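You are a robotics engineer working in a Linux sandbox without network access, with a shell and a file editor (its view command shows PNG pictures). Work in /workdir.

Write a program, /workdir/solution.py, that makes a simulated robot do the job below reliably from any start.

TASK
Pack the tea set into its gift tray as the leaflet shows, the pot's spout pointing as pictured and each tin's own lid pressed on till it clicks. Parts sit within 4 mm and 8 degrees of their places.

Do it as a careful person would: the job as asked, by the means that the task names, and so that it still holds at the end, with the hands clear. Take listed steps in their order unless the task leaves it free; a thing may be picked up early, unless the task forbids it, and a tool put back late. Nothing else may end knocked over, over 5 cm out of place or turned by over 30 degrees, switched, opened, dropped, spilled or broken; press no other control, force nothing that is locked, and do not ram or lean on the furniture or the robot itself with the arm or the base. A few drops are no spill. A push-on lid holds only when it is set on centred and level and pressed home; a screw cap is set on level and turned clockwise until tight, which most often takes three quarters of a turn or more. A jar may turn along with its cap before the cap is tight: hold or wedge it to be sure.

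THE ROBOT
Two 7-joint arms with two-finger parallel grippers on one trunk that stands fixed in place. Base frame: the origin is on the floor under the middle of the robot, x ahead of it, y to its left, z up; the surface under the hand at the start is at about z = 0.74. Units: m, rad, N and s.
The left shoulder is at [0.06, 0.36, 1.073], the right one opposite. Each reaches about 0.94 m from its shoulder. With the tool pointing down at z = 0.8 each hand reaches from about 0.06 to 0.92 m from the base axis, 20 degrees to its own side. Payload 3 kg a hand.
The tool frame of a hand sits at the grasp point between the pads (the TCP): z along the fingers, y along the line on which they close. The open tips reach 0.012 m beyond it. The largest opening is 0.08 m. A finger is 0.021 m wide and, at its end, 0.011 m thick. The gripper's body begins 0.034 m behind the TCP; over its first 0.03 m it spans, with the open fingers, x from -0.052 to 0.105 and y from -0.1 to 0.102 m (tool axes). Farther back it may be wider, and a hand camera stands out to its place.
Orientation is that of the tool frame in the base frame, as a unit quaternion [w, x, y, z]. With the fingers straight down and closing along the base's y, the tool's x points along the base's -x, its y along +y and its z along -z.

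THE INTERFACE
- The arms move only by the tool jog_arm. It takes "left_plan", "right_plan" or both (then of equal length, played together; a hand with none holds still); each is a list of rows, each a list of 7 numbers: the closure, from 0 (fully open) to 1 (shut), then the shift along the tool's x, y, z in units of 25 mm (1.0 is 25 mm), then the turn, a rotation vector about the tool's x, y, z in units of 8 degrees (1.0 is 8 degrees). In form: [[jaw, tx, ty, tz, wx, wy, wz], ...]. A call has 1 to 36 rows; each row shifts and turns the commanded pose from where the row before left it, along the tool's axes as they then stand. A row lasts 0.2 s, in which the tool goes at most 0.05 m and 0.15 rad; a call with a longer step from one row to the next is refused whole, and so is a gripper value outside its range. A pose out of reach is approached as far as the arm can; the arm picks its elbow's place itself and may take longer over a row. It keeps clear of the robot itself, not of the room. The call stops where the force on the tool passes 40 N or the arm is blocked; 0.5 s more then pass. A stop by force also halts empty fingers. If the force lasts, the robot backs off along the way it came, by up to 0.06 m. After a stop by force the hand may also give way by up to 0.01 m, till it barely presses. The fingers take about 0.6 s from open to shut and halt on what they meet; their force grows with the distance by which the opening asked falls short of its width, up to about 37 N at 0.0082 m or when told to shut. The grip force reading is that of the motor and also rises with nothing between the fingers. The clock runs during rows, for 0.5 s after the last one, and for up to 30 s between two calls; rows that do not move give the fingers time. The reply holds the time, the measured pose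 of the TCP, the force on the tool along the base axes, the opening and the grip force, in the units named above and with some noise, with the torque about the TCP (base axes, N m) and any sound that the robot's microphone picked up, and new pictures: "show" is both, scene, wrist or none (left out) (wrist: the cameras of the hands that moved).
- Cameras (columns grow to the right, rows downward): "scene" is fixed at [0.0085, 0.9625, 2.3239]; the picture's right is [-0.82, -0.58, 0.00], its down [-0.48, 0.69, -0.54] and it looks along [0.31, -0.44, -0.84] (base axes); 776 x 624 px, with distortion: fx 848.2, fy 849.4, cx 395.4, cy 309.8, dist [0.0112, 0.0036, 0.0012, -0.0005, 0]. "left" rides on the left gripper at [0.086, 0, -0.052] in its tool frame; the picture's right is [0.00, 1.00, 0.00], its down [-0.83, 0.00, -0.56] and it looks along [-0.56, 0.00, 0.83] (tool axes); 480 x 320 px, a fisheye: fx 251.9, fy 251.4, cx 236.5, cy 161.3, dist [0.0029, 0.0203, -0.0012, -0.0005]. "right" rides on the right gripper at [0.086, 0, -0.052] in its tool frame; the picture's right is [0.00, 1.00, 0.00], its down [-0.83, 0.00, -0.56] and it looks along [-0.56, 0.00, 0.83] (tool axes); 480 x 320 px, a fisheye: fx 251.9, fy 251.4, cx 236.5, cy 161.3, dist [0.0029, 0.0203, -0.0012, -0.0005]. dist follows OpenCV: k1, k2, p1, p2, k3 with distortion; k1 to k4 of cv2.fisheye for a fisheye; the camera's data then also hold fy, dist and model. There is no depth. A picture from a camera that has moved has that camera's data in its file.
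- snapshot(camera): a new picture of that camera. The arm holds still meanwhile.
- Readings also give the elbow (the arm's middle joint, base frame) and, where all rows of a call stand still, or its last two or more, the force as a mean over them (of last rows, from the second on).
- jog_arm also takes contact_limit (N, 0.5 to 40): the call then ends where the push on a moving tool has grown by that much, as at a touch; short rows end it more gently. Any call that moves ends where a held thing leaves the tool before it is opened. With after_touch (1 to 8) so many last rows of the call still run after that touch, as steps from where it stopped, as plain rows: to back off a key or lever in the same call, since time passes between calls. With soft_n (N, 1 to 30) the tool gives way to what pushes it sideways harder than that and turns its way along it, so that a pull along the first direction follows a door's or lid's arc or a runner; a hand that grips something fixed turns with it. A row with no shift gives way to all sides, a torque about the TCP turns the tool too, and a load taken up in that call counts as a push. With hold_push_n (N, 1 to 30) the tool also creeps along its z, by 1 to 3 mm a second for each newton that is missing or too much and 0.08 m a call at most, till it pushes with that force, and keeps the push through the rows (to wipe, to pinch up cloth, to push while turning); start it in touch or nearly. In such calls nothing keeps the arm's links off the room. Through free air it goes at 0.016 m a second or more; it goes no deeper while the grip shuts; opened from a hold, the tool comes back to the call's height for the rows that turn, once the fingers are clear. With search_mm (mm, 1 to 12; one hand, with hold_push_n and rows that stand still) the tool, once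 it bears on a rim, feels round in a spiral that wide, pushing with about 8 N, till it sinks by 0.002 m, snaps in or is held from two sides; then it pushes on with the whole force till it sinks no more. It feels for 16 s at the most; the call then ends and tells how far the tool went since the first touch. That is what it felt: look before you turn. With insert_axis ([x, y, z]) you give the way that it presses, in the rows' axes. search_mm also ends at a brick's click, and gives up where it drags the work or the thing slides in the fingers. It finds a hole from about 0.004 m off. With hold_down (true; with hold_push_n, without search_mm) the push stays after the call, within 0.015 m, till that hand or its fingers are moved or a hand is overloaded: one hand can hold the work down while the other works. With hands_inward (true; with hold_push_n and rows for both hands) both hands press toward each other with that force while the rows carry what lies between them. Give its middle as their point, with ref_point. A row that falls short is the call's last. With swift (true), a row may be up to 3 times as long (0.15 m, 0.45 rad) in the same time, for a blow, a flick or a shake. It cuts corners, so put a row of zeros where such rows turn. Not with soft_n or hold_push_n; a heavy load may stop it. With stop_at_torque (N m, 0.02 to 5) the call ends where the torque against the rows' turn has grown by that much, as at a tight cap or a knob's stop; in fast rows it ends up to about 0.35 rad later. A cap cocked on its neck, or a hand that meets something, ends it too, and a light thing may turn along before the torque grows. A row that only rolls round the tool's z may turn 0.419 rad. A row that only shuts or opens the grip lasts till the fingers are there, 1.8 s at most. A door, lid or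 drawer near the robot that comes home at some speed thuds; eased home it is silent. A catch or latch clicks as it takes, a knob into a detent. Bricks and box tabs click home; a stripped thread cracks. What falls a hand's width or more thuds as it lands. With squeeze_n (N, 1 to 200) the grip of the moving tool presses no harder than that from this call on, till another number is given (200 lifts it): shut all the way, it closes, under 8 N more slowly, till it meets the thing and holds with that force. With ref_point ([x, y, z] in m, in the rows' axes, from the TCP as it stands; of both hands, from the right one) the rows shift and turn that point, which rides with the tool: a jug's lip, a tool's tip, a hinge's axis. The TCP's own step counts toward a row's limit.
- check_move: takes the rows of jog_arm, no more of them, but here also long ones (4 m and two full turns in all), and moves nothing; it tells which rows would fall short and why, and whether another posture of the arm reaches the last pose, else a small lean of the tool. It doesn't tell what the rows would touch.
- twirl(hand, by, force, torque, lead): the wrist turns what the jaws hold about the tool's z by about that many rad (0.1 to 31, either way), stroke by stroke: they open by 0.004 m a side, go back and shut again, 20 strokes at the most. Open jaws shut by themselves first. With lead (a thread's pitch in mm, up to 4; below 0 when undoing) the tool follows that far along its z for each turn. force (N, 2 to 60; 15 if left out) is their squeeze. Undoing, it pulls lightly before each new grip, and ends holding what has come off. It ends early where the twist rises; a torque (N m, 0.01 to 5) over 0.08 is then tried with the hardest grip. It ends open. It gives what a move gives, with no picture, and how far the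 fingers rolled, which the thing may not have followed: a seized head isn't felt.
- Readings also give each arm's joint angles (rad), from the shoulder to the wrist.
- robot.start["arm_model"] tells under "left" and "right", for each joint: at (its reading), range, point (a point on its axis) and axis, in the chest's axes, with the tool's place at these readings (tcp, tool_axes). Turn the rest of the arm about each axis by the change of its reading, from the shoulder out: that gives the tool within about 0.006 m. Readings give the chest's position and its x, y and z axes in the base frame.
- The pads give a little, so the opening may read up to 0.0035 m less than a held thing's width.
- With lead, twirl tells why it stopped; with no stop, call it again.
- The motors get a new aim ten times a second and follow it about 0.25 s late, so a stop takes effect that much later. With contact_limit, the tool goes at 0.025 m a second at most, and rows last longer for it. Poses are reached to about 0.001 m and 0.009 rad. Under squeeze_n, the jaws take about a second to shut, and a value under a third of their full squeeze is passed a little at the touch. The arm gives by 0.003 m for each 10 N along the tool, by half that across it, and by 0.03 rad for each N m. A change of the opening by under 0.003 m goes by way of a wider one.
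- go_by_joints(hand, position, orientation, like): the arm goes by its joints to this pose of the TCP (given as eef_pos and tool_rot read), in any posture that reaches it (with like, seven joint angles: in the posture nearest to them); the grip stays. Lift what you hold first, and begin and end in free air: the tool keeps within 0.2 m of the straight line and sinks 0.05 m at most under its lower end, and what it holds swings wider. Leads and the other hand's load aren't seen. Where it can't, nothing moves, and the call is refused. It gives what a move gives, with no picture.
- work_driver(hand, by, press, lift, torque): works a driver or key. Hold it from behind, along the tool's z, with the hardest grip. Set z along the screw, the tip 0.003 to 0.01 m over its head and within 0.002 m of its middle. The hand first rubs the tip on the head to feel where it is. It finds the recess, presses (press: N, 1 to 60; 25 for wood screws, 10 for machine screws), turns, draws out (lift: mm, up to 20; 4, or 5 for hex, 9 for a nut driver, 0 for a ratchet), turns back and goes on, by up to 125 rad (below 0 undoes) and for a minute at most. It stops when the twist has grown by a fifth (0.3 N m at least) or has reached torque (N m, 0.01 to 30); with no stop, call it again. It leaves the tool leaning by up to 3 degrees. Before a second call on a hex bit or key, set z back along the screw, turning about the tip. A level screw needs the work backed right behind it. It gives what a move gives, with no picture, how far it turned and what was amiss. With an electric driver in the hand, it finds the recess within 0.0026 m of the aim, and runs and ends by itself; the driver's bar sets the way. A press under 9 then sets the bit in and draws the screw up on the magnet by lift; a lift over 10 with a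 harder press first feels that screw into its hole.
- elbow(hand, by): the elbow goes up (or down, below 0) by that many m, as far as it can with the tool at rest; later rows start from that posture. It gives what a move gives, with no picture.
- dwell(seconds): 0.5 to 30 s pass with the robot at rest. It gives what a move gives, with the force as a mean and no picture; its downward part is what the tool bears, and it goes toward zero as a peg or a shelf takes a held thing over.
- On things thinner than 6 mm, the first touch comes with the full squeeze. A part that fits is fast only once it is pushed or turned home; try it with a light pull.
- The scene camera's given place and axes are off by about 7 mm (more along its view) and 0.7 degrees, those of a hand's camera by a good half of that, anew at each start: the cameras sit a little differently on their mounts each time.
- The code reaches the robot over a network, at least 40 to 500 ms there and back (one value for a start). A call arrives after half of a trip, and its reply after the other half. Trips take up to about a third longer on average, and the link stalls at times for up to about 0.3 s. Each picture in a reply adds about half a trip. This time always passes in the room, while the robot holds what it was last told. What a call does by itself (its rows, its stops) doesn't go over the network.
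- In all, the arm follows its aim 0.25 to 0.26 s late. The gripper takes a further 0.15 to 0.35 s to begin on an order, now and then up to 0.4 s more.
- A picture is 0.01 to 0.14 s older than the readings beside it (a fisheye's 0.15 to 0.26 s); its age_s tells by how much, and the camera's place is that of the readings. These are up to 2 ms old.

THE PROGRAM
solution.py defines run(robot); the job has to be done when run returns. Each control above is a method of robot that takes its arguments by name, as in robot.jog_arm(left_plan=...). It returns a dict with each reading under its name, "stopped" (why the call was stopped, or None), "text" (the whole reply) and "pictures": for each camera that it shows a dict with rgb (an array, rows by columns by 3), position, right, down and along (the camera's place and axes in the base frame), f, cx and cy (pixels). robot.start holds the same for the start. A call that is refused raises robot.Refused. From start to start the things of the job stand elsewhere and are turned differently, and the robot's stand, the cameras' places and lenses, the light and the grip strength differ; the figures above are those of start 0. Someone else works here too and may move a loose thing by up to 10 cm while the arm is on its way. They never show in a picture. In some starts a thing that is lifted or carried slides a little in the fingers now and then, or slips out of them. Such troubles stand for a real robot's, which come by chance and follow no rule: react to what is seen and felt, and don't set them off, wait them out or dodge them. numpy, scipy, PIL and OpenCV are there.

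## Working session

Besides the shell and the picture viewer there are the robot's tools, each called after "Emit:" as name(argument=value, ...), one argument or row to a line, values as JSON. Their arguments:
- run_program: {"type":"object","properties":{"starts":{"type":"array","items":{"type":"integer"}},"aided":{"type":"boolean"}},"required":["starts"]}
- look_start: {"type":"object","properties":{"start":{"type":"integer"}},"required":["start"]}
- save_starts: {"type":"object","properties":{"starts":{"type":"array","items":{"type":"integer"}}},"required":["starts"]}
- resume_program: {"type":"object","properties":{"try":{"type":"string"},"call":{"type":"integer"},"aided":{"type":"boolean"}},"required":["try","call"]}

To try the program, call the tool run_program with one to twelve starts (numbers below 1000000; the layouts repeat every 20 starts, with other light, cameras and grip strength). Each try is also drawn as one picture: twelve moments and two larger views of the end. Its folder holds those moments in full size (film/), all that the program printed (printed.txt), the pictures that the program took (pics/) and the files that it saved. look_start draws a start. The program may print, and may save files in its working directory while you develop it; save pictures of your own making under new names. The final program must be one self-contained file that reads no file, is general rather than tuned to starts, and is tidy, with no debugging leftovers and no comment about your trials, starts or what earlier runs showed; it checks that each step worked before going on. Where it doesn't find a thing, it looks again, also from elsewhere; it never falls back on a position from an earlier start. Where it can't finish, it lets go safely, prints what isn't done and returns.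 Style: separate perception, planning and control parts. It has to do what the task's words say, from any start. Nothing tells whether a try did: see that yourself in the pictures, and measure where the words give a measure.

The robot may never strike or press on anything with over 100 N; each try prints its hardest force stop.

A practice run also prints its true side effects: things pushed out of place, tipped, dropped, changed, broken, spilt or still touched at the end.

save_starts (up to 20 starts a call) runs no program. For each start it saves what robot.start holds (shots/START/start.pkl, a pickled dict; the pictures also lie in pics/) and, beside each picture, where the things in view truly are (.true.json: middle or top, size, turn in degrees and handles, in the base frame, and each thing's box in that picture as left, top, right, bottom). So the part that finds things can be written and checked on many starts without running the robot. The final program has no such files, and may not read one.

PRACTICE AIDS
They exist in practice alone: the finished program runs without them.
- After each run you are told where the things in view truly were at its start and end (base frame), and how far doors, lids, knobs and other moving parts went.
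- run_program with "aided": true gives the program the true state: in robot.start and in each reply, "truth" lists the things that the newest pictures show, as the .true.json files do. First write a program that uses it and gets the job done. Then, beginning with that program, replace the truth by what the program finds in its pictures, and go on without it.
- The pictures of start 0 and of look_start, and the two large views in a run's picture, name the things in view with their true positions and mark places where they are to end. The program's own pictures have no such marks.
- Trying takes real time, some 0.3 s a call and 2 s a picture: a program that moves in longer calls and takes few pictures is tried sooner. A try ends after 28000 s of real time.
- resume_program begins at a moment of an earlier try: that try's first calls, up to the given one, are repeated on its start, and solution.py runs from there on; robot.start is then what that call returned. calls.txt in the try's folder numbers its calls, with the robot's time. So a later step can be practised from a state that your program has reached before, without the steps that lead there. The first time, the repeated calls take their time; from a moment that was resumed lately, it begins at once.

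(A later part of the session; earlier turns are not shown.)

```bash
cd /workdir && cat src/85_job.py
```

```text
# ======================================================================================
# Control: the job
# ======================================================================================

class Packer:
    """Packs the parts one by one, checking each step and starting it afresh where it failed."""

    SQUEEZE, LID_SQUEEZE, LID_PUSHES = 15, 30, (10, 20)  # N
    SEEKING = MM * np.array([(0, 0, 0), (0, 0, 0), (1.2, 0, 0), (-0.6, 1, 0), (-0.6, -1, 0)])
    MOST_TRIES, ROUNDS = 10, 4

    def __init__(self, robot):
        self.rig = Rig(robot)
        self.scout = Scout(self.rig)
        self.scene = self.planner = None
        self.tries = Counter()
        self.carried = None  # the move whose part is in the hand
        self.upset = None  # a place around which things may have been knocked

    def run(self):
        """Packs all that it can, checks the tray, and goes round again for whatever is amiss."""
        self.scene = self.scout.survey()
        self.planner = Planner(self.scene, {hand: arm.body for hand, arm in self.rig.arms.items()})
        for _ in range(self.ROUNDS):
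            self.tries.clear()
            while part := self.next_part():
                self.tries[part] += 1
                if not self.attempt(self.advance, part):
                    self.clear_up()
            if self.attempt(self.scout.check_tray) and all(part.packed for part in self.scene.parts):
                return

    def next_part(self):
        return next((part for part in self.scene.parts if not part.packed and self.tries[part] < self.MOST_TRIES
                     and (part.base is None or part.base.packed)), None)

    def attempt(self, action, *arguments):
        """Runs an action and backs off if it meets with a setback; tells whether it went well."""
        try:
            action(*arguments)
        except Setback as setback:
            print(f"Setback: {setback}")
            self.back_off(setback)
            return False
        return True

    def empty_hand(self):
        for release in (self.set_aside, self.set_aside, self.set_aside, self.lower_and_release):
            if self.carried:
                self.attempt(release)

    def clear_up(self):
        """Empties the hand, and looks at what may have been knocked."""
        self.empty_hand()
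        if self.upset is not None:
            place, self.upset = self.upset, None
            self.attempt(self.scout.look_around, place)

    def plan(self, choose, part):
        self.planner.hand, self.planner.carried = self.rig.arm.hand, self.carried
        return choose(part)

    def advance(self, part):
        """Looks closely at what is to be moved next for the sake of a part, and moves it."""
        if part.pose is None:
            self.tries[part] += 4
            self.scout.search_table()
        if part.pose is None:
            raise Setback(f"the {part.name} is nowhere to be seen")
        move, looked_at = self.plan(self.planner.next_move, part), {}
        while (subject := move.part if move else part) not in looked_at:
            looked_at[subject] = self.scout.inspect(subject, move and move.hand)
            if subject is part and not part.clicks and self.scene.seated(part):
                part.packed = True
                return
            move = self.plan(self.planner.next_move, part)
        if move is None:
            self.tries[part] += 2
            raise Setback(f"no hand can take the {part.name}")
        tools = [pose @ inverse(move.held) for pose in (move.part.pose, move.target)]
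        try:
            self.take(move, looked_at[subject])
            self.deliver(move)
        except Setback as setback:
            self.planner.failed[move.hand] += [] if isinstance(setback, Slipped) else tools
            raise

    def take(self, move, views):
        """Hovers over the part, has a last look at it, goes down round it and grips it."""
        rig, part = self.rig, move.part
        arm, opening = rig.use(move.hand), move.width + 2 * move.gaps[0]
        arm.open_to(opening)
        grasp = part.pose @ inverse(move.held)
        top = part.cloud[:, 2].max() + 0.02 - grasp[2, 3]
        lift = UP * max(top, 0.028, rig.terrain().rise([grasp], opening, margin=6, clearance=6 * MM)[0])
        onward = [grasp, *poses_of(rig.route(move.target @ inverse(move.held), move, start=grasp))]
        rig.approach(shifted(grasp, lift), onward=onward)
        fit = self.scene.refit_at_rest(part, [arm.look(), *views], 5)
        if fit.score < 0.3:
            raise Setback(f"the {part.name} is no longer where it was")
        part.pose = fit.pose
        grasp = part.pose @ inverse(move.held)
        arm.adjust(shifted(grasp, lift), tolerance=1.5 * MM)
        if arm.feel(grasp, arm.SLOW):
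            if arm.pose[2, 3] - grasp[2, 3] > 3 * MM:
                raise Bumped(f"the fingers met something on their way down to the {part.name}")
            arm.rise(MM)
        tool = arm.pose
        arm.grip(self.LID_SQUEEZE if part.clicks else self.SQUEEZE)
        if not 0.7 * move.width - MM < arm.width < move.width + 3 * MM:
            arm.open_to(opening, wait=True)
            raise Bumped(f"the fingers did not close on the {part.name} as they should")
        move.held = shifted(move.held, (inverse(tool) @ grasp)[:3, 3] * (1, 0, 1))
        self.carried, arm.heard = move, ""
        self.scene.unpack(part)

    def hover(self, move, clearance):
        """The tool's pose over the target at which the hand and the part are that far above everything."""
        tool = move.target @ inverse(move.held)
        load = apply(move.held, move.part.shape.cloud[:300])
        return shifted(tool, UP * self.rig.terrain([move.part]).rise([tool], move.width, load, 6, clearance)[0])

    def holding(self):
        return self.rig.arm.width > 0.4 * self.carried.width

    def check_hold(self):
        if not self.holding():
            raise Slipped(f"the {self.carried.part.name} has left the fingers")

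    def sight(self, move):
        """Measures, in one picture, how the part sits in the fingers and where its place is."""
        scene, part = self.scene, move.part
        view = self.rig.arm.look()
        self.check_hold()
        part.pose = view.tool @ move.held
        fit = scene.fit_held(part, view)
        if fit.score > 0.2:
            part.pose, move.held = fit.pose, inverse(view.tool) @ fit.pose
        elif move.final:
            raise Setback(f"the {part.name} cannot be made out in the fingers")
        if move.final:
            spin = inverse(scene.goal(part)) @ move.target
            if not scene.track_tray([view]):
                raise TrayMoved("the tray is not where it was")
            if part.base:
                fit = scene.refit_at_rest(part.base, [view], 2)
                if fit.score > 0.2:
                    part.base.pose = fit.pose
            move.target = scene.goal(part) @ spin

    def line_up(self, move):
        """Brings the part straight over its target, by sight."""
        arm = self.rig.arm
        for _ in range(3):
            self.sight(move)
            hover = self.hover(move, 12 * MM)
            miss = inverse(hover) @ arm.pose
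            if np.linalg.norm((hover - arm.pose)[:2, 3]) < 4 * MM and tilt_of(miss) < 5:
                return
            arm.adjust(hover)

    def deliver(self, move):
        """Carries the part to its target, lowers it till it bears there, and lets go."""
        arm = self.rig.arm
        self.rig.approach(self.hover(move, 12 * MM), move)
        for offset in self.SEEKING:
            self.line_up(move)
            tool = move.target @ inverse(move.held)
            arm.adjust(shifted(self.hover(move, 4 * MM), offset))
            touched = arm.feel(shifted(tool, offset - 8 * MM * UP))
            self.check_hold()
            home = touched and arm.pose[2, 3] - tool[2, 3] < (4 if move.final else 7) * MM
            if home and (not (move.final and move.part.clicks) or self.press_home()):
                return self.let_go(move)
            arm.follow(([self.hover(move, 12 * MM)], arm.CAREFUL))
        raise Setback(f"the {move.part.name} does not go down into its place")

    def press_home(self):
        """Pushes the lid in the hand down onto its tin; tells whether it clicked."""
        arm = self.rig.arm
        for force in self.LID_PUSHES:
            arm.push(force)
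            if "snap" in arm.heard or "click" in arm.heard:
                return True
        return False

    def let_go(self, move):
        """Opens the fingers a little, draws them straight up and sees whether the part sits as it should."""
        scene, arm, part = self.scene, self.rig.arm, move.part
        part.pose = arm.pose @ move.held
        arm.open_to(move.width + 2 * move.gaps[1], wait=True)
        self.carried = None
        if move.final and part.clicks:
            scene.join(part)
            part = part.base
        arm.rise(0.045, arm.GUARDED)
        if move.final:
            view = arm.look()
            scene.track_tray([view])
            fit = scene.refit(part, [view], spread((3, 3, 1), 1, 0.7))
            part.pose = fit.pose
            part.packed = fit.score > 0.3 and scene.seated(part)

    def back_off(self, setback):
        """Takes the hand up from where a step failed, and notes what has to be looked at again."""
        arm = self.rig.arm
        if isinstance(setback, (Slipped, Bumped)):
            self.upset = arm.pose[:3, 3]
        with suppress(Setback):
            if arm.pose[2, 3] < self.scene.board_top + 0.12:
                arm.rise(0.04)
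        with suppress(Setback):
            arm.settle(3)
        if self.carried and not self.holding():
            self.carried.part.pose, self.carried, self.upset = None, None, arm.pose[:3, 3]
        if isinstance(setback, TrayMoved):
            with suppress(Setback):
                self.scout.follow_tray()

    def set_aside(self):
        """Stands the part in the hand on a free spot of the board."""
        part = self.carried.part
        part.pose = self.rig.arm.pose @ self.carried.held
        move = self.plan(self.planner.onto_board, part)
        if move is None:
            return self.lower_and_release()
        self.carried = move
        try:
            self.deliver(move)
        except Setback:
            self.planner.failed[move.hand].append(move.target @ inverse(move.held))
            raise

    def lower_and_release(self):
        """The last resort: sets what the hand holds down right under it."""
        arm, move = self.rig.arm, self.carried
        arm.feel(shifted(arm.pose, UP * (self.scene.table_top - arm.pose[2, 3])), arm.SLOW)
        move.final, self.upset = False, arm.pose[:3, 3]
        self.let_go(move)

    def finish(self):
        """Empties the hands, takes them away and prints what is not done."""
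        self.empty_hand()
        for hand in list(self.rig.out):
            with suppress(Setback):
                self.rig.park(hand)
        undone = [part.name for part in (self.scene.parts if self.scene else leaflet_parts()) if not part.packed]
        print("Not packed: " + ", ".join(undone) if undone else "The tea set is packed.")


def run(robot):
    packer = Packer(robot)
    try:
        packer.run()
    except Setback as setback:
        print(f"Stopping: {setback}")
    finally:
        packer.finish()
```

```bash
cd /workdir && cat src/40_scene.py
```

```text
# ======================================================================================
# Perception: the scene as a whole
# ======================================================================================

def overlapping(a, b):
    """Whether two solids claim the same room."""
    if np.linalg.norm(a.middle - b.middle) > a.shape.reach + b.shape.reach:
        return False
    shares = []
    for one, other in ((a, b), (b, a)):
        hull = other.shape.hull
        local = apply(inverse(other.pose), one.cloud[:200])
        shares.append(((local @ hull[:, :3].T + hull[:, 3]).max(1) < 0).mean())
    return max(shares) > 0.15


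class Scene:
    """What is known of the table: the tray, the board, the clutter and the parts."""

    SURE, LIKELY = 0.66, 0.40  # scores

    def __init__(self, tray):
        self.tray = tray
        self.parts = leaflet_parts()
        self.board, self.board_half = tray, TRAY_HALF
        self.plan = Plan(tray[:3, 3] + (0.12, 0, 0), np.array([0.45, 0.75]), 2 * MM)
        self.colourful = np.zeros(self.plan.shape, bool)
        self.leaflet = np.zeros(self.plan.shape, bool)

    @property
    def board_top(self):
        return self.tray[2, 3] - TRAY_THICKNESS

    @property
    def table_top(self):
        return self.board_top - BOARD_THICKNESS

    def known(self, but=()):
        return [part for part in self.parts if part.pose is not None and part not in but]

    def missing(self):
        return [part for part in self.parts if part.pose is None]

    def around(self, point, but=(), radius=0.13):
        return [part for part in self.known(but) if np.linalg.norm(part.middle[:2] - point[:2]) < radius]

    def goal(self, part):
        if part.base is None:
            return self.tray @ part.seat
        base = part.base.pose if part.base.packed else self.goal(part.base)
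        return pose_of(self.tray[:3, :3], apply(base, part.seat[:3, 3]))

    def seated(self, part):
        """Whether a part sits in its place, with room to spare within the task's bounds."""
        miss = inverse(self.goal(part)) @ part.pose
        turned = abs(wrapped(heading_of(miss[:3, 0]), part.shape.period)) if part.shape.period else 0
        shift = apply(miss, part.shape.centre) - part.shape.centre
        return np.hypot(*shift[:2]) < 3.2 * MM and abs(shift[2]) < 3 * MM and tilt_of(miss) < 6 and turned < 6

    def join(self, lid):
        """From its click on, a lid and its base are one part."""
        lid.base.shape, lid.packed = lid.joined, True
        self.parts.remove(lid)

    def unpack(self, part):
        for other in self.parts:
            other.packed &= part not in (other, other.base)

    def astray(self, part):
        """Whether a part is neither packed nor nearly in its place."""
        return not part.packed and np.linalg.norm((self.goal(part) - part.pose)[:3, 3]) > 6 * MM

    def on_tray(self, part):
        return bool(within(self.tray, TRAY_HALF, part.middle))

    def ground(self, points):
        """The height of the table, the board or the tray's top under each point."""
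        return np.where(within(self.tray, TRAY_HALF, points), self.tray[2, 3],
                        np.where(within(self.board, self.board_half, points), self.board_top, self.table_top))

    def floors(self, place, but=()):
        """The heights at which a part may rest near a place: on the ground, in a pocket or on a packed part."""
        floors = [float(self.ground(place))]
        for other in self.parts:
            if other.base is None and np.linalg.norm(self.goal(other)[:2, 3] - place[:2]) < 0.018:
                taken = other.packed and other not in but
                floors.append(other.cloud[:, 2].max() - 7 * MM if taken else self.goal(other)[2, 3])
        return floors

    def footing(self, cloud):
        """A factor that falls from 1 as points sink deeper into the ground than anything could."""
        lowest = np.min([self.ground(cloud + 6 * MM * side) for side in radial(np.arange(0, 360, 90))], axis=0)
        sunk = lowest - POCKET_DEPTH * within(self.tray, TRAY_HALF, cloud) - cloud[:, 2]
        return np.interp(sunk.max(), (3.5 * MM, 8 * MM), (1, 0.5))

    def stand(self, part):
        """Takes a part that is about upright on a floor to stand exactly so; tells whether it is."""
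        floor = min(self.floors(part.middle, but=[part]), key=lambda floor: abs(floor - part.pose[2, 3]))
        standing = tilt_of(part.pose) < 4 and abs(floor - part.pose[2, 3]) < 3 * MM
        if standing:
            part.pose = pose_of(swing(part.pose[:3, 2], UP) @ part.pose[:3, :3], (*part.middle[:2], floor))
        return standing

    def clutter(self):
        """The heights of the other things on the table, taken to rise steeply from their outlines."""
        heights = 0
        for mask, highest in ((self.colourful, 0.04), (self.leaflet, 0.26)):
            depth = cv2.distanceTransform(mask.astype(np.uint8), cv2.DIST_L2, 3) * self.plan.cell
            heights = np.maximum(heights, mask * np.minimum(4 * MM + 1.5 * depth, highest))
        return heights

    def find_board(self, views):
        plan = Plan(self.tray[:3, 3], np.array([0.36, 0.63]), 3 * MM)
        colours, _ = colour_map(plan, views, self.board_top, ["board"])
        grey = cv2.morphologyEx((colours[0] > 0.4).astype(np.uint8), cv2.MORPH_OPEN, np.ones((5, 5)))
        labels, _ = ndimage.label(grey | within(self.tray, TRAY_HALF + 0.015, plan.xy))
        board = labels == labels[plan.index(self.tray[:3, 3])]
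        (x, y), size, heading = cv2.minAreaRect(plan.xy[board].astype(np.float32))
        self.board = pose_of(turn("z", heading), (x, y, self.board_top))
        self.board_half = np.array(size) / 2 + plan.cell / 2

    def find_leaflet(self, views):
        """Takes the large patch behind the board that is not the table's wood for the standing leaflet."""
        colours, weight = colour_map(self.plan, views, self.table_top, ["wood"])
        behind = (within(shifted(self.tray, self.tray[:3, 1] * 0.5), (0.35, 0.35), self.plan.xy)
                  & ~within(self.board, self.board_half + 0.06, self.plan.xy))
        patch = ndimage.binary_opening(behind & ((weight < 0.1) | (colours[0] < 0.4)), np.ones((15, 15)))
        self.leaflet = ndimage.binary_fill_holes(patch)

    def map_clutter(self, views):
        """Marks what is colourful and no known part, wherever the views show the table well."""
        masks = []
        for view in views:
            mask = np.ones(view.clear.shape, np.uint8)
            for solid in self.known():
                outline = cv2.convexHull(view.project(solid.cloud[:300]).astype(np.int32))
                cv2.fillConvexPoly(mask, outline, 0)
                cv2.polylines(mask, [outline], True, 0, int(7 * view.focal[0] * MM / (view.eye - solid.middle)[2]))
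            masks.append(mask)
        dull = ("board", "wood", "black", "brown", "cream", "white", "steel")
        colours, weight = colour_map(self.plan, views, self.table_top + 5 * MM, dull, masks)
        seen = weight > 0.25
        colourful = ndimage.binary_opening(seen & (colours.sum(0) < 0.5), np.ones((3, 3)))
        self.colourful = np.where(seen, colourful, self.colourful) & ~within(self.tray, TRAY_HALF + 0.025, self.plan.xy)
        for part in self.known():
            self.colourful[self.plan.index(part.cloud)] = False

    def track_tray(self, views):
        """Updates the poses of the tray and all that is packed in it; tells whether it is about where it was."""
        tray, share = fit_tray(views, self.tray, (10, 7, 5, 3, 2, 2), self.known(), firmness=100)
        if share > 0.45:
            self.move_tray(tray)
        return share > 0.45

    def move_tray(self, tray):
        for part in self.parts:
            if part.packed:
                part.pose = tray @ inverse(self.tray) @ part.pose
        self.tray = tray

    def leads(self, views, centre, half_size, count):
        """The shapes of the missing parts, each with the free places in a region where its colours gather."""
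        plan = Plan(centre, np.broadcast_to(half_size, 2), 3 * MM)
        colours, _ = colour_map(plan, views, self.board_top + 0.016)
        leads = []
        for shape in dict.fromkeys(part.shape for part in self.missing()):
            places = [place for place in likely_places(shape, plan, colours, 4 * count)
                      if not self.around(place, radius=0.016) and not self.leaflet[self.plan.index(place)]]
            leads += [(shape, place) for place in places[:count]]
        return leads

    def hiders(self, point, but=()):
        return [*self.around(point, but), Felt(self.tray)]

    def fit_upright(self, shape, place, views):
        ground = float(self.ground(place))
        views = best_views(views, np.r_[place[:2], ground + 0.015], 4)
        if not views:
            return Solid(shape)
        return resolve(shape, place, views, ground, "upright", self.hiders(place), self.footing)

    def examine(self, shape, place, views, but=()):
        """The best pose of a shape near a place, whether it stands, leans or lies there."""
        floors, others = self.floors(place, but), self.hiders(place, but)

        def in_stance(stance):
            return best_of([resolve(shape, place, views, floor, stance, others, self.footing) for floor in floors])

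        best = in_stance("upright")
        for stance, needed in (("leaning", 0.25 < best.score < 0.9), ("lying", best.score < self.SURE)):
            fit = in_stance(stance) if needed else best
            if fit.score > best.score + 0.02 and tilt_of(fit.pose) > 6:
                best = fit
        return best

    def refit(self, part, views, prior):
        """The part's pose fitted anew, for when it has hardly moved; the score is that of the first view."""
        others = self.hiders(part.middle, but=[part])
        pose = fit_shape(part.shape, part.pose, views, (4, 3, 2, 1.5, 1.5), prior, others)
        pose = with_labels(part.shape, pose, views, others)
        return Solid(part.shape, pose, agreement(part.shape, pose, views[:1], others))

    def refit_at_rest(self, part, views, shift):
        """The same for a part whose stance is known, and whose place is to within about that shift (mm)."""
        if self.stand(part):
            return self.refit(part, views, spread((shift, shift, 0.1), 0.1, 0.7))
        return self.refit(part, views, spread(shift, 5, 0.7, part.pose[:3, :3]))

    def review(self, part, views, thorough):
        """Updates a part's pose from close views, or forgets it if they show that it has gone."""
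        views = best_views(views, part.middle, 3)
        if len(views) < 2 and not thorough:
            return
        fits = [self.refit(part, views, spread(5, 0.1 if tilt_of(part.pose) < 3 else 5, 0.7, part.pose[:3, :3]))]
        fits[0].score = agreement(part.shape, fits[0].pose, views, self.hiders(part.middle, but=[part]))
        if thorough or fits[0].score < self.LIKELY:
            fits.append(self.examine(part.shape, part.middle, views, but=[part]))
        best = best_of(fits)
        part.pose, part.score = best.pose if best.score > 0.8 * self.LIKELY else None, best.score
        if part.packed and (part.pose is None or not self.seated(part)):
            self.unpack(part)

    def fit_held(self, part, view):
        """The pose of a part in the fingers, where it may have slid or swung since it was gripped."""
        fits, others = [], self.around(part.middle, but=[part])
        for reaches, shift, tilt, trust in (((3, 2, 1.5, 1.5), (1.5, 0.7, 0.7), (0.5, 1), 1.0),
                                            ((8, 6, 4, 3, 2, 1.5), (8, 1, 8), (3, 20), 0.85)):
            prior = spread(shift, tilt, 0.7, view.tool[:3, :3])
            pose = fit_shape(part.shape, part.pose, [view], reaches, prior, others)
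            fits.append(Solid(part.shape, pose, trust * agreement(part.shape, pose, [view], others)))
        best = best_of(fits)
        best.pose = with_labels(part.shape, best.pose, [view], others)
        return best

    def assign(self, fits, least):
        """Gives the best of the fits to missing parts of their shapes."""
        for fit in sorted(fits, key=lambda fit: -fit.score):
            twins = [part for part in self.missing() if part.shape is fit.shape]
            if twins and fit.score > least:
                part = min(twins, key=lambda part: np.linalg.norm(self.goal(part)[:3, 3] - fit.middle))
                apart = [other for other in self.known() if other is not part.base and other.base is not part]
                if not any(overlapping(fit, other) for other in apart):
                    part.pose, part.score = fit.pose, fit.score
```

```bash
cd /workdir && cat src/80_scout.py src/35_fit.py
```

```text
# ======================================================================================
# Control: looking around
# ======================================================================================

class Scout:
    """Takes the hand cameras to where they can tell what the scene still lacks."""

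    def __init__(self, rig):
        self.rig, self.scene = rig, None

    def survey(self):
        """Finds the tray, calibrates both cameras on it, and finds everything around it."""
        rig = self.rig
        rig.use("left")
        tray, views = self.find_tray([(0.5, y, TRAY_TOP) for y in (0.25, 0.0, 0.5, -0.25)], range(0, 360, 3))
        centre = tray[:3, 3] + (0.08, -0.04, 0)
        for hand in HANDS:
            rig.use(hand)
            views += self.calibrate(tray)
            views += self.scan(centre, (0.23, 0.55), 0.27, [hand])
        scene = self.scene
        scene.find_board(views)
        scene.find_leaflet(views)
        self.find(views, centre, (0.36, 0.66))
        scene.map_clutter(views)
        self.search_table()
        return scene

    def find_tray(self, lookouts, headings):
        """Looks down at one place after another till the tray shows; returns its pose and the views."""
        views = []
        for point in lookouts:
            views += filter(None, [self.rig.look_at(np.array(point), 0.41, 0, 15)])
            tray = spot_tray(views, headings) if len(views) > 1 else None
            if tray is not None:
                tray, share = fit_tray(views, tray, (10, 6, 4, 3))
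                if share > 0.3:
                    return tray, views
        raise Setback("the tray is nowhere to be seen")

    def calibrate(self, tray):
        """Measures how the camera of the hand in use sits on its mount, from views of the tray from all round."""
        arm = self.rig.arm
        side = arm.body.side
        point = tray[:3, 3] + (0, 0.08 * side, 0)
        views, share = [], 0
        for looks in (((0.18, 0, -5), (0.22, 60, 10), (0.24, -60, 25), (0.2, -125, 5)),
                      ((0.25, -90, 10), (0.2, -30, 0), (0.25, 30, 20))):
            views += filter(None, [self.rig.look_at(point, far, heading * side, pitch) for far, heading, pitch in looks])
            if len(views) > 2:
                tray, share = fit_tray(views, tray, (14, 10, 7, 5, 3, 2, 2, 1.5), calibrate=True)
            if share > 0.7:
                arm.camera.grey = board_grey(views, tray)
                self.scene = self.rig.scene = self.scene or Scene(tray)
                return views
        raise Setback(f"the {arm.hand} camera could not be calibrated")

    def nearer_hand(self, point):
        return "left" if point[1] > self.scene.tray[1, 3] - 0.04 else "right"

    def scan(self, centre, half_size, height, hands=HANDS):
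        """Views that cover a region from that height."""
        counts = np.maximum(np.round(2 * np.array(half_size) / (height * np.array([0.9, 0.7]))), (1, 2)).astype(int)
        xs, ys = (centre[i] + half_size[i] * ((2 * np.arange(n) + 1) / n - 1) for i, n in enumerate(counts))
        points = [np.array([x, y, self.scene.board_top]) for i, x in enumerate(xs) for y in ys[::(-1) ** i]]
        views = []
        for hand in sorted(hands, key=lambda hand: hand not in self.rig.out):
            for point in (point for point in points if self.nearer_hand(point) == hand):
                self.rig.use(hand)
                views += filter(None, [self.rig.look_at(point, height / 0.95, 0, 15)])
        return views

    def close_views(self, point, hand=None):
        """Two close views of a point from different sides."""
        hand = hand or self.nearer_hand(point)
        views = []
        for hand in (hand, *(other for other in HANDS if other != hand)):
            arm = self.rig.use(hand)
            bearing = arm.body.bearing(point)
            first = 1 if arm.body.roll(arm.pose) > bearing else -1
            for side in (first, -first):
                tries = (self.rig.look_at(point, 0.16, bearing + side * heading, 0) for heading in (45, 90, 20))
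                views += itertools.islice(filter(None, tries), 1)
            if len(views) > 1:
                break
        return views

    def find(self, views, centre, half_size):
        """Finds the missing parts in a region: plain cases in the given views, the others from close by."""
        scene = self.scene
        leads = [(scene.fit_upright(shape, place, views), place) for shape, place in scene.leads(views, centre, half_size, 4)]
        scene.assign([fit for fit, _ in leads], scene.SURE)
        doubtful, visited = [], []
        for lead, place in sorted(leads, key=lambda lead: -lead[0].score):
            lacking = sum(part.shape is lead.shape for part in scene.missing())
            rivals = sum(fit.shape is lead.shape and fit.score > max(0.5, 2 * lead.score) for fit in doubtful)
            fresh = all(np.linalg.norm(place - earlier) > 0.03 for earlier in visited)
            if lacking > rivals and fresh and not scene.around(place, radius=0.02):
                visited.append(place)
                close = self.close_views(np.r_[place, scene.ground(place) + 0.015])
                fits = [scene.examine(shape, spot, close) for shape, spot in scene.leads(close, place, 0.04, 1)] if close else []
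                scene.assign(fits, scene.SURE)
                doubtful += fits
        scene.assign(doubtful, scene.LIKELY)

    def search_table(self):
        """Goes over the whole table, more closely than before, if a part is missing."""
        centre, half_size = self.scene.tray[:3, 3] + (0.08, -0.04, 0), (0.3, 0.65)
        if self.scene.missing():
            self.find(self.scan(centre, half_size, 0.21), centre, half_size)

    def look_around(self, place):
        """Checks on everything round about a place, and looks for what has gone: there, and then everywhere."""
        scene = self.scene
        views = self.scan(place, (0.12, 0.12), 0.22)
        if within(scene.tray, TRAY_HALF + 0.03, place) and not scene.track_tray(views):
            self.follow_tray()
        for part in scene.around(place):
            scene.review(part, views, thorough=False)
        self.find(views, place, 0.18)
        scene.map_clutter(views)
        self.search_table()

    def inspect(self, part, hand=None):
        """Measures a part from close by and checks on its neighbours; returns the views."""
        scene, place, known = self.scene, part.middle, len(self.scene.known())
        views = self.close_views(place, hand)
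        if not views:
            raise OutOfReach(f"no camera gets near the {part.name}")
        if scene.on_tray(part):
            scene.track_tray(views)
        for other in [part, *scene.around(place, but=[part], radius=0.11)]:
            if not other.packed or other is part:
                scene.review(other, views, thorough=other is part)
        if len(scene.known()) < known:
            self.look_around(place)
            raise Setback("things have been moved")
        scene.map_clutter(views)
        return views

    def follow_tray(self):
        """Finds the tray again after it was moved."""
        old = self.scene.tray
        lookouts = [old[:3, 3] + (0, y, 0) for y in (0.1, -0.1, 0.3, -0.3)]
        tray, views = self.find_tray(lookouts, heading_of(old[:3, 0]) + np.arange(-90, 90, 3))
        self.scene.move_tray(shifted(tray, (old - tray)[2, 3] * UP))
        self.scene.track_tray(views)

    def check_tray(self):
        """Goes over the tray from close by, to see that all that was packed still sits in its place."""
        scene = self.scene
        for x in (0.12, 0, -0.12):
            views = self.close_views(apply(scene.tray, np.array([x, 0, 0.01])))
            if views and not scene.track_tray(views):
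                self.follow_tray()
            for part in scene.known():
                if part.packed and abs(apply(inverse(scene.tray), part.middle)[0] - x) < 0.06:
                    scene.review(part, views, thorough=False)


# ======================================================================================
# Perception: the pose of one part
# ======================================================================================

@dataclass(eq=False)
class Solid:
    """A shape at a pose."""
    shape: Shape
    pose: np.ndarray = None
    score: float = 0.0

    @property
    def middle(self):
        return apply(self.pose, self.shape.centre)

    @property
    def cloud(self):
        return apply(self.pose, self.shape.cloud)

    def hides(self, points, eye, margin=1.5 * MM):
        """Whether it stands between each point and the eye, or nearly so."""
        back = inverse(self.pose)
        points, eye = apply(back, points), apply(back, eye)
        rays, towards = unit(eye - points), self.shape.centre - points
        aside = towards - rays * np.maximum((towards * rays).sum(1), 0)[:, None]
        near = np.linalg.norm(aside, axis=1) < self.shape.reach + margin
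        if near.any():
            near[near] = self.shape.blocks(points[near] + margin * unit(aside[near]), eye)
        return near


def best_of(fits):
    return max(fits, key=lambda fit: fit.score)


def placed(shape, rotation, middle):
    return pose_of(rotation, middle - rotation @ shape.centre)


def best_views(views, point, count):
    """The views that show the surroundings of a point most closely, steeply and wholly."""
    ring = point + 0.018 * radial(np.arange(0, 360, 45))
    merits = [view.sees(view.project(ring)).mean() ** 2 * max(unit(view.eye - point)[2], 0)
              / np.linalg.norm(view.eye - point) for view in views]
    return [views[i] for i in np.argsort(merits)[::-1][:count] if merits[i] > 0.4]


class Contour:
    """A shape's contour in one view, with the edges that the picture shows within reach (m) of it."""

    def __init__(self, shape, pose, view, reach, others=()):
        points, directions, materials = shape.outline(apply(inverse(pose), view.eye))
        points, directions = apply(pose, points), directions @ pose[:3, :3].T
        pixels, normals, scale = view.across(points, directions)
        seen = view.sees(pixels) & view.sees(pixels + 3 * normals) & ~hidden(points, view.eye, others)
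        self.visible = seen.mean() if len(seen) else 0.0
        seen = np.flatnonzero(seen)[::1 + seen.sum() // 160]
        self.points, self.directions, self.scale = points[seen], directions[seen], scale[seen]
        self.pixels, self.normals, self.materials = pixels[seen], normals[seen], materials[seen]
        self.reach = max(2.0, reach * view.focal[0] / np.linalg.norm(view.eye - apply(pose, shape.centre)))
        self.offsets, self.strength = self._edges(view) if len(seen) else (np.zeros(0), np.zeros(0))

    def _edges(self, view):
        change, steps = profiles(view.balanced, self.pixels, self.normals, self.reach)
        grey = change.mean(-1)
        contrast = np.sqrt(grey ** 2 + 4 * ((change - grey[..., None]) ** 2).sum(-1))
        contrast = contrast / (sample(view.balanced, self.pixels).mean(-1, keepdims=True) + 0.25)
        line = self.pixels[:, None] + np.arange(steps[0] - 2.5, steps[-1] + 2.6, 0.5)[:, None] * self.normals[:, None]
        share = view.share(self.materials, line)
        belonging = ndimage.uniform_filter1d(0.25 + share[:, :-10] * (1 - 0.5 * share[:, 10:]), 7, axis=1)
        return edge_offsets(contrast / (contrast + 0.4) * belonging, steps, self.reach)

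    def matches(self):
        """For each point, how surely (0 to 1) there is an edge right at it, but for a small shift of the view."""
        shift = robust_step(self.normals, self.offsets, self.strength, 1.0, np.eye(2) * (1 + self.strength.sum() / 8))
        misses = (self.offsets - self.normals @ shift) / (0.45 * self.reach)
        return np.minimum(self.strength / 0.2, 1) * np.exp(-0.5 * misses ** 2)


def spread(shift, tilt, spin, axes=np.eye(3)):
    """The stiffness of a prior with those spreads: shifts (mm) along the axes, degrees about x and y, and about z."""
    deviations = np.r_[np.broadcast_to(shift, 3) * MM, np.radians(np.r_[np.broadcast_to(tilt, 2), spin])]
    frame = np.kron(np.eye(2), axes)
    return frame @ np.diag(deviations ** -2.0) @ frame.T


FREE = spread(30, 60, 60)


def fit_shape(shape, pose, views, reaches, prior=FREE, others=(), expected=None):
    """Moves a shape till its contours lie on the pictures' edges; the prior ties it to the expected pose.

    The arm's own errors shift each view by a pixel or so, which is allowed for.
    """
    expected = pose if expected is None else expected
    slack = np.eye(2 * len(views)) * 1.5
    for reach in reaches:
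        pivot = apply(pose, shape.centre)
        contours = [Contour(shape, pose, view, reach * MM, others) for view in views]
        rows = np.concatenate([c.scale[:, None] * np.c_[c.directions, np.cross(c.points - pivot, c.directions)]
                               for c in contours])
        rows = np.c_[rows, block_diag(*[c.normals for c in contours])]
        offsets = np.concatenate([c.offsets for c in contours])
        weights = np.concatenate([c.strength * 150 * c.visible / max(len(c.strength), 1) for c in contours])
        tolerance = np.concatenate([np.full(len(c.offsets), c.reach / 3) for c in contours])
        back = np.r_[apply(expected, shape.centre) - pivot,
                     Rotation.from_matrix(expected[:3, :3] @ pose[:3, :3].T).as_rotvec()]
        stiffness = block_diag(prior + spread(reach, 4 * reach, 4 * reach), slack)
        step = robust_step(rows, offsets, weights, tolerance, stiffness, np.r_[prior @ back, 0 * slack[0]])
        pose = nudged(pose, step[:6], pivot)
    return pose


def fringe(shape, pose, view):
    """Points just outside a shape's silhouette, and the material inside each."""
    eye = apply(inverse(pose), view.eye)
    points, directions, materials = shape.outline(eye)
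    points = (points + 4 * MM * directions)[::3]
    outside = ~shape.blocks(points + 2 * shape.reach * unit(points - eye), eye)
    return apply(pose, points[outside]), materials[::3][outside]


def agreement(shape, pose, views, others=()):
    """How well the views bear a pose out (0 to 1): edges on its contour, its colours inside and not outside."""
    edges, spill, weight, inside = 0.0, 0.0, 0.0, []
    for view in views:
        contour = Contour(shape, pose, view, 1.6 * MM, others)
        if contour.visible < 0.15:
            continue
        face, materials = shape.face(apply(inverse(pose), view.eye))
        samples = []
        for points, materials in ((apply(pose, face), materials), fringe(shape, pose, view)):
            pixels = view.project(points)
            seen = view.sees(pixels) & ~hidden(points, view.eye, others)
            samples.append((materials[seen], view.share(materials[seen], pixels[seen])))
        inside.append(samples[0])
        spill += contour.visible * samples[1][1].sum() / max(len(samples[1][1]), 1)
        edges += contour.visible * contour.matches().mean()
        weight += contour.visible
    if not inside:
        return 0.0
    materials, shares = map(np.concatenate, zip(*inside))
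    counts = np.bincount(materials)
    votes = np.minimum(counts, 30)
    filling = np.exp(votes @ np.log((np.bincount(materials, shares) + 0.5) / (counts + 1)) / max(votes.sum(), 1))
    return edges / max(weight, 0.4) * np.sqrt(filling * (1 - spill / weight))


def slide(shape, pose, views):
    """Slides a pose over the ground to where the shape's colours fill it best; also returns how well they do."""
    steps = np.linspace(-0.55, 0.55, 11) * shape.reach
    shifts = np.stack(np.meshgrid(steps, steps, 0), -1).reshape(-1, 3)
    total, weight = 0, 0.3
    for view in views:
        face, materials = shape.face(apply(inverse(pose), view.eye), 120)
        middle = apply(pose, shape.centre)
        moves = view.project(middle + shifts) - view.project(middle)
        for sign, (points, materials) in ((1, (apply(pose, face), materials)), (-0.8, fringe(shape, pose, view))):
            pixels = view.project(points)[:, None] + moves
            rarity = np.maximum(np.bincount(materials)[materials], 4) ** -0.5
            seen = view.sees(pixels) * rarity[:, None] / (rarity.sum() + 1e-9)
            total = total + sign * (view.share(materials, pixels) * seen).sum(0)
            weight = weight + 0.5 * seen.sum(0)
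    merit = total / weight
    return shifted(pose, shifts[merit.argmax()]), merit.max()


def spun(pose, degrees):
    return pose @ pose_of(turn("z", degrees))


def label_spin(pose, views, others):
    """By how many degrees a tin's pale labels are turned from where the pose has them, and how clearly they show."""
    ring = radial(np.arange(360))
    points = apply(pose, MM * (TIN_RADIUS * ring + np.arange(17, 29, 2)[:, None, None] * UP))
    rising, filling = np.zeros(360), np.zeros(360)
    for view in views:
        pixels = view.project(points)
        facing = (unit(view.eye - points) @ pose[:3, :3] * ring).sum(-1)
        seen = view.sees(pixels) & ~hidden(points.reshape(-1, 3), view.eye, others).reshape(facing.shape)
        weight = ndimage.minimum_filter1d(np.interp(facing, (0.15, 0.45), (0, 1)) * seen, 10, mode="wrap")
        pale = ndimage.uniform_filter1d(sample(view.balanced, pixels).min(-1), 8, mode="wrap")
        palest = ndimage.maximum_filter1d(pale, 32, mode="wrap") + 0.1
        rising += (weight * (np.roll(pale, -4, 1) - np.roll(pale, 4, 1)) / palest).mean(0)
        filling += (weight * (pale - np.average(pale, weights=weight + 1e-9)) / palest).mean(0)
    rising, filling = (values[:180] + values[180:] for values in (rising, filling))
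    edges = np.roll(rising, LABEL_SPAN - 90) - np.roll(rising, -LABEL_SPAN - 90)
    best = np.argmax(edges + np.roll(ndimage.uniform_filter1d(filling, 2 * LABEL_SPAN, mode="wrap"), 90))
    return wrapped(best, 180), max(edges[best], 0)


def with_labels(shape, pose, views, others):
    """The pose of a tin drawn towards the spin that its labels show; any other shape's pose as it is."""
    degrees, clarity = label_spin(pose, views, others) if shape.is_tin else (0, 0)
    return spun(pose, degrees * np.interp(clarity, (0.1, 0.5), (0, 1)))


def likely_spins(shape, pose, views, others):
    """The pose turned about the shape's own axis to where its labels, or its spout, lip or head, may be."""
    def scores(start, angles):
        return np.array([agreement(shape, spun(start, angle), views[:2], others) for angle in angles])

    if shape.is_tin:
        return [spun(pose, label_spin(pose, views, others)[0])]
    coarse, fine = np.arange(0, 360, 12), np.arange(-7.5, 8, 3)
    merits = scores(pose, coarse)
    merits *= merits == ndimage.maximum_filter1d(merits, 3, mode="wrap")
    first, second = coarse[np.argsort(-merits)[:2]]
    starts = [spun(pose, angle) for angle in {first, second, (first + 180) % 360}]
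    return [spun(start, fine[scores(start, fine).argmax()]) for start in starts]


def attitudes(shape, stance):
    """Rotations from which to start fitting a part that is 'upright', 'leaning' or 'lying'."""
    if shape.long:
        rolls = {"upright": (0,), "leaning": (-25, 25), "lying": (-65, 65, 180)}[stance]
        return [turn("z", heading) @ turn("x", roll) for heading in range(0, 180, 15) for roll in rolls]
    rings = {"upright": [(0, 1)], "leaning": [(10, 3), (28, 6)], "lying": [(55, 10), (90, 12), (125, 8), (180, 1)]}
    return [turn(radial(np.array(360 * i / count)), tilt) for tilt, count in rings[stance] for i in range(count)]


def resolve(shape, place, views, floor, stance, others, footing):
    """The best pose of a part that rests near a place in that stance, as a Solid with its score."""
    def fitted(pose, reaches, spin=60):
        prior = spread((30, 30, 4), 0.1 if stance == "upright" else 30, 60) + spread(1e3, 1e3, spin, pose[:3, :3])
        pose = fit_shape(shape, pose, views, reaches, prior, others)
        return Solid(shape, pose, agreement(shape, pose, views, others) * footing(apply(pose, shape.cloud)))

    trials = []
    for rotation in attitudes(shape, stance):
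        middle = np.r_[place[:2], floor - ((shape.cloud - shape.centre) @ rotation[2]).min()]
        trials.append(slide(shape, placed(shape, rotation, middle), views[:3]))
    trials.sort(key=lambda trial: -trial[1])
    fits = [fitted(pose, (6, 4, 3, 2)) for pose, merit in trials[:1 if stance == "upright" else 9] if merit > 0.12]
    fits = sorted((fit for fit in fits if fit.score > 0.15), key=lambda fit: -fit.score)[:2]
    if shape.period and not shape.long:
        poses = [pose for fit in fits for pose in likely_spins(shape, fit.pose, views, others)]
        fits = [fitted(pose, (3, 2, 2, 1.5), spin=0.7) for pose in poses]
    else:
        fits = [fitted(fit.pose, (3, 2, 2, 1.5, 1.5)) for fit in fits]
    return best_of([Solid(shape), *fits])


def colour_map(plan, views, height, names=MATERIALS, masks=None):
    """For each cell of a plan, how likely it holds each of the named materials, and how well it was seen."""
    total, weights = np.zeros((len(names), *plan.shape), np.float32), np.zeros(plan.shape, np.float32)
    for i, view in enumerate(views):
        pixels, weight = plan.lay(view, height)
        if masks:
            weight *= cv2.remap(masks[i], pixels, None, cv2.INTER_NEAREST)
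        weights += weight
        for layer, name in zip(total, names):
            layer += cv2.remap(view.shares[MATERIAL_INDEX[name]], pixels, None, cv2.INTER_LINEAR) * weight
    return total / (255 * weights + 5), weights


def likely_places(shape, plan, colours, count):
    """The places at which a shape's colours gather into a spot of about its size, the likeliest first."""
    own = np.unique(shape.materials)
    layer = np.minimum(colours[own].sum(0), 1)
    near, wide = (cv2.GaussianBlur(layer, (0, 0), sigma / plan.cell)
                  for sigma in shape.reach * np.array([0.35, 0.85]))
    merit = near - wide
    for material in own:
        merit = merit * np.clip(0.2 + cv2.GaussianBlur(colours[material], (0, 0), 0.012 / plan.cell) * 8, 0, 1)
    peaks = (merit == ndimage.maximum_filter(merit, int(0.035 / plan.cell))) & (merit > 0.04)
    return plan.xy[peaks][np.argsort(-merit[peaks])[:count]]
```

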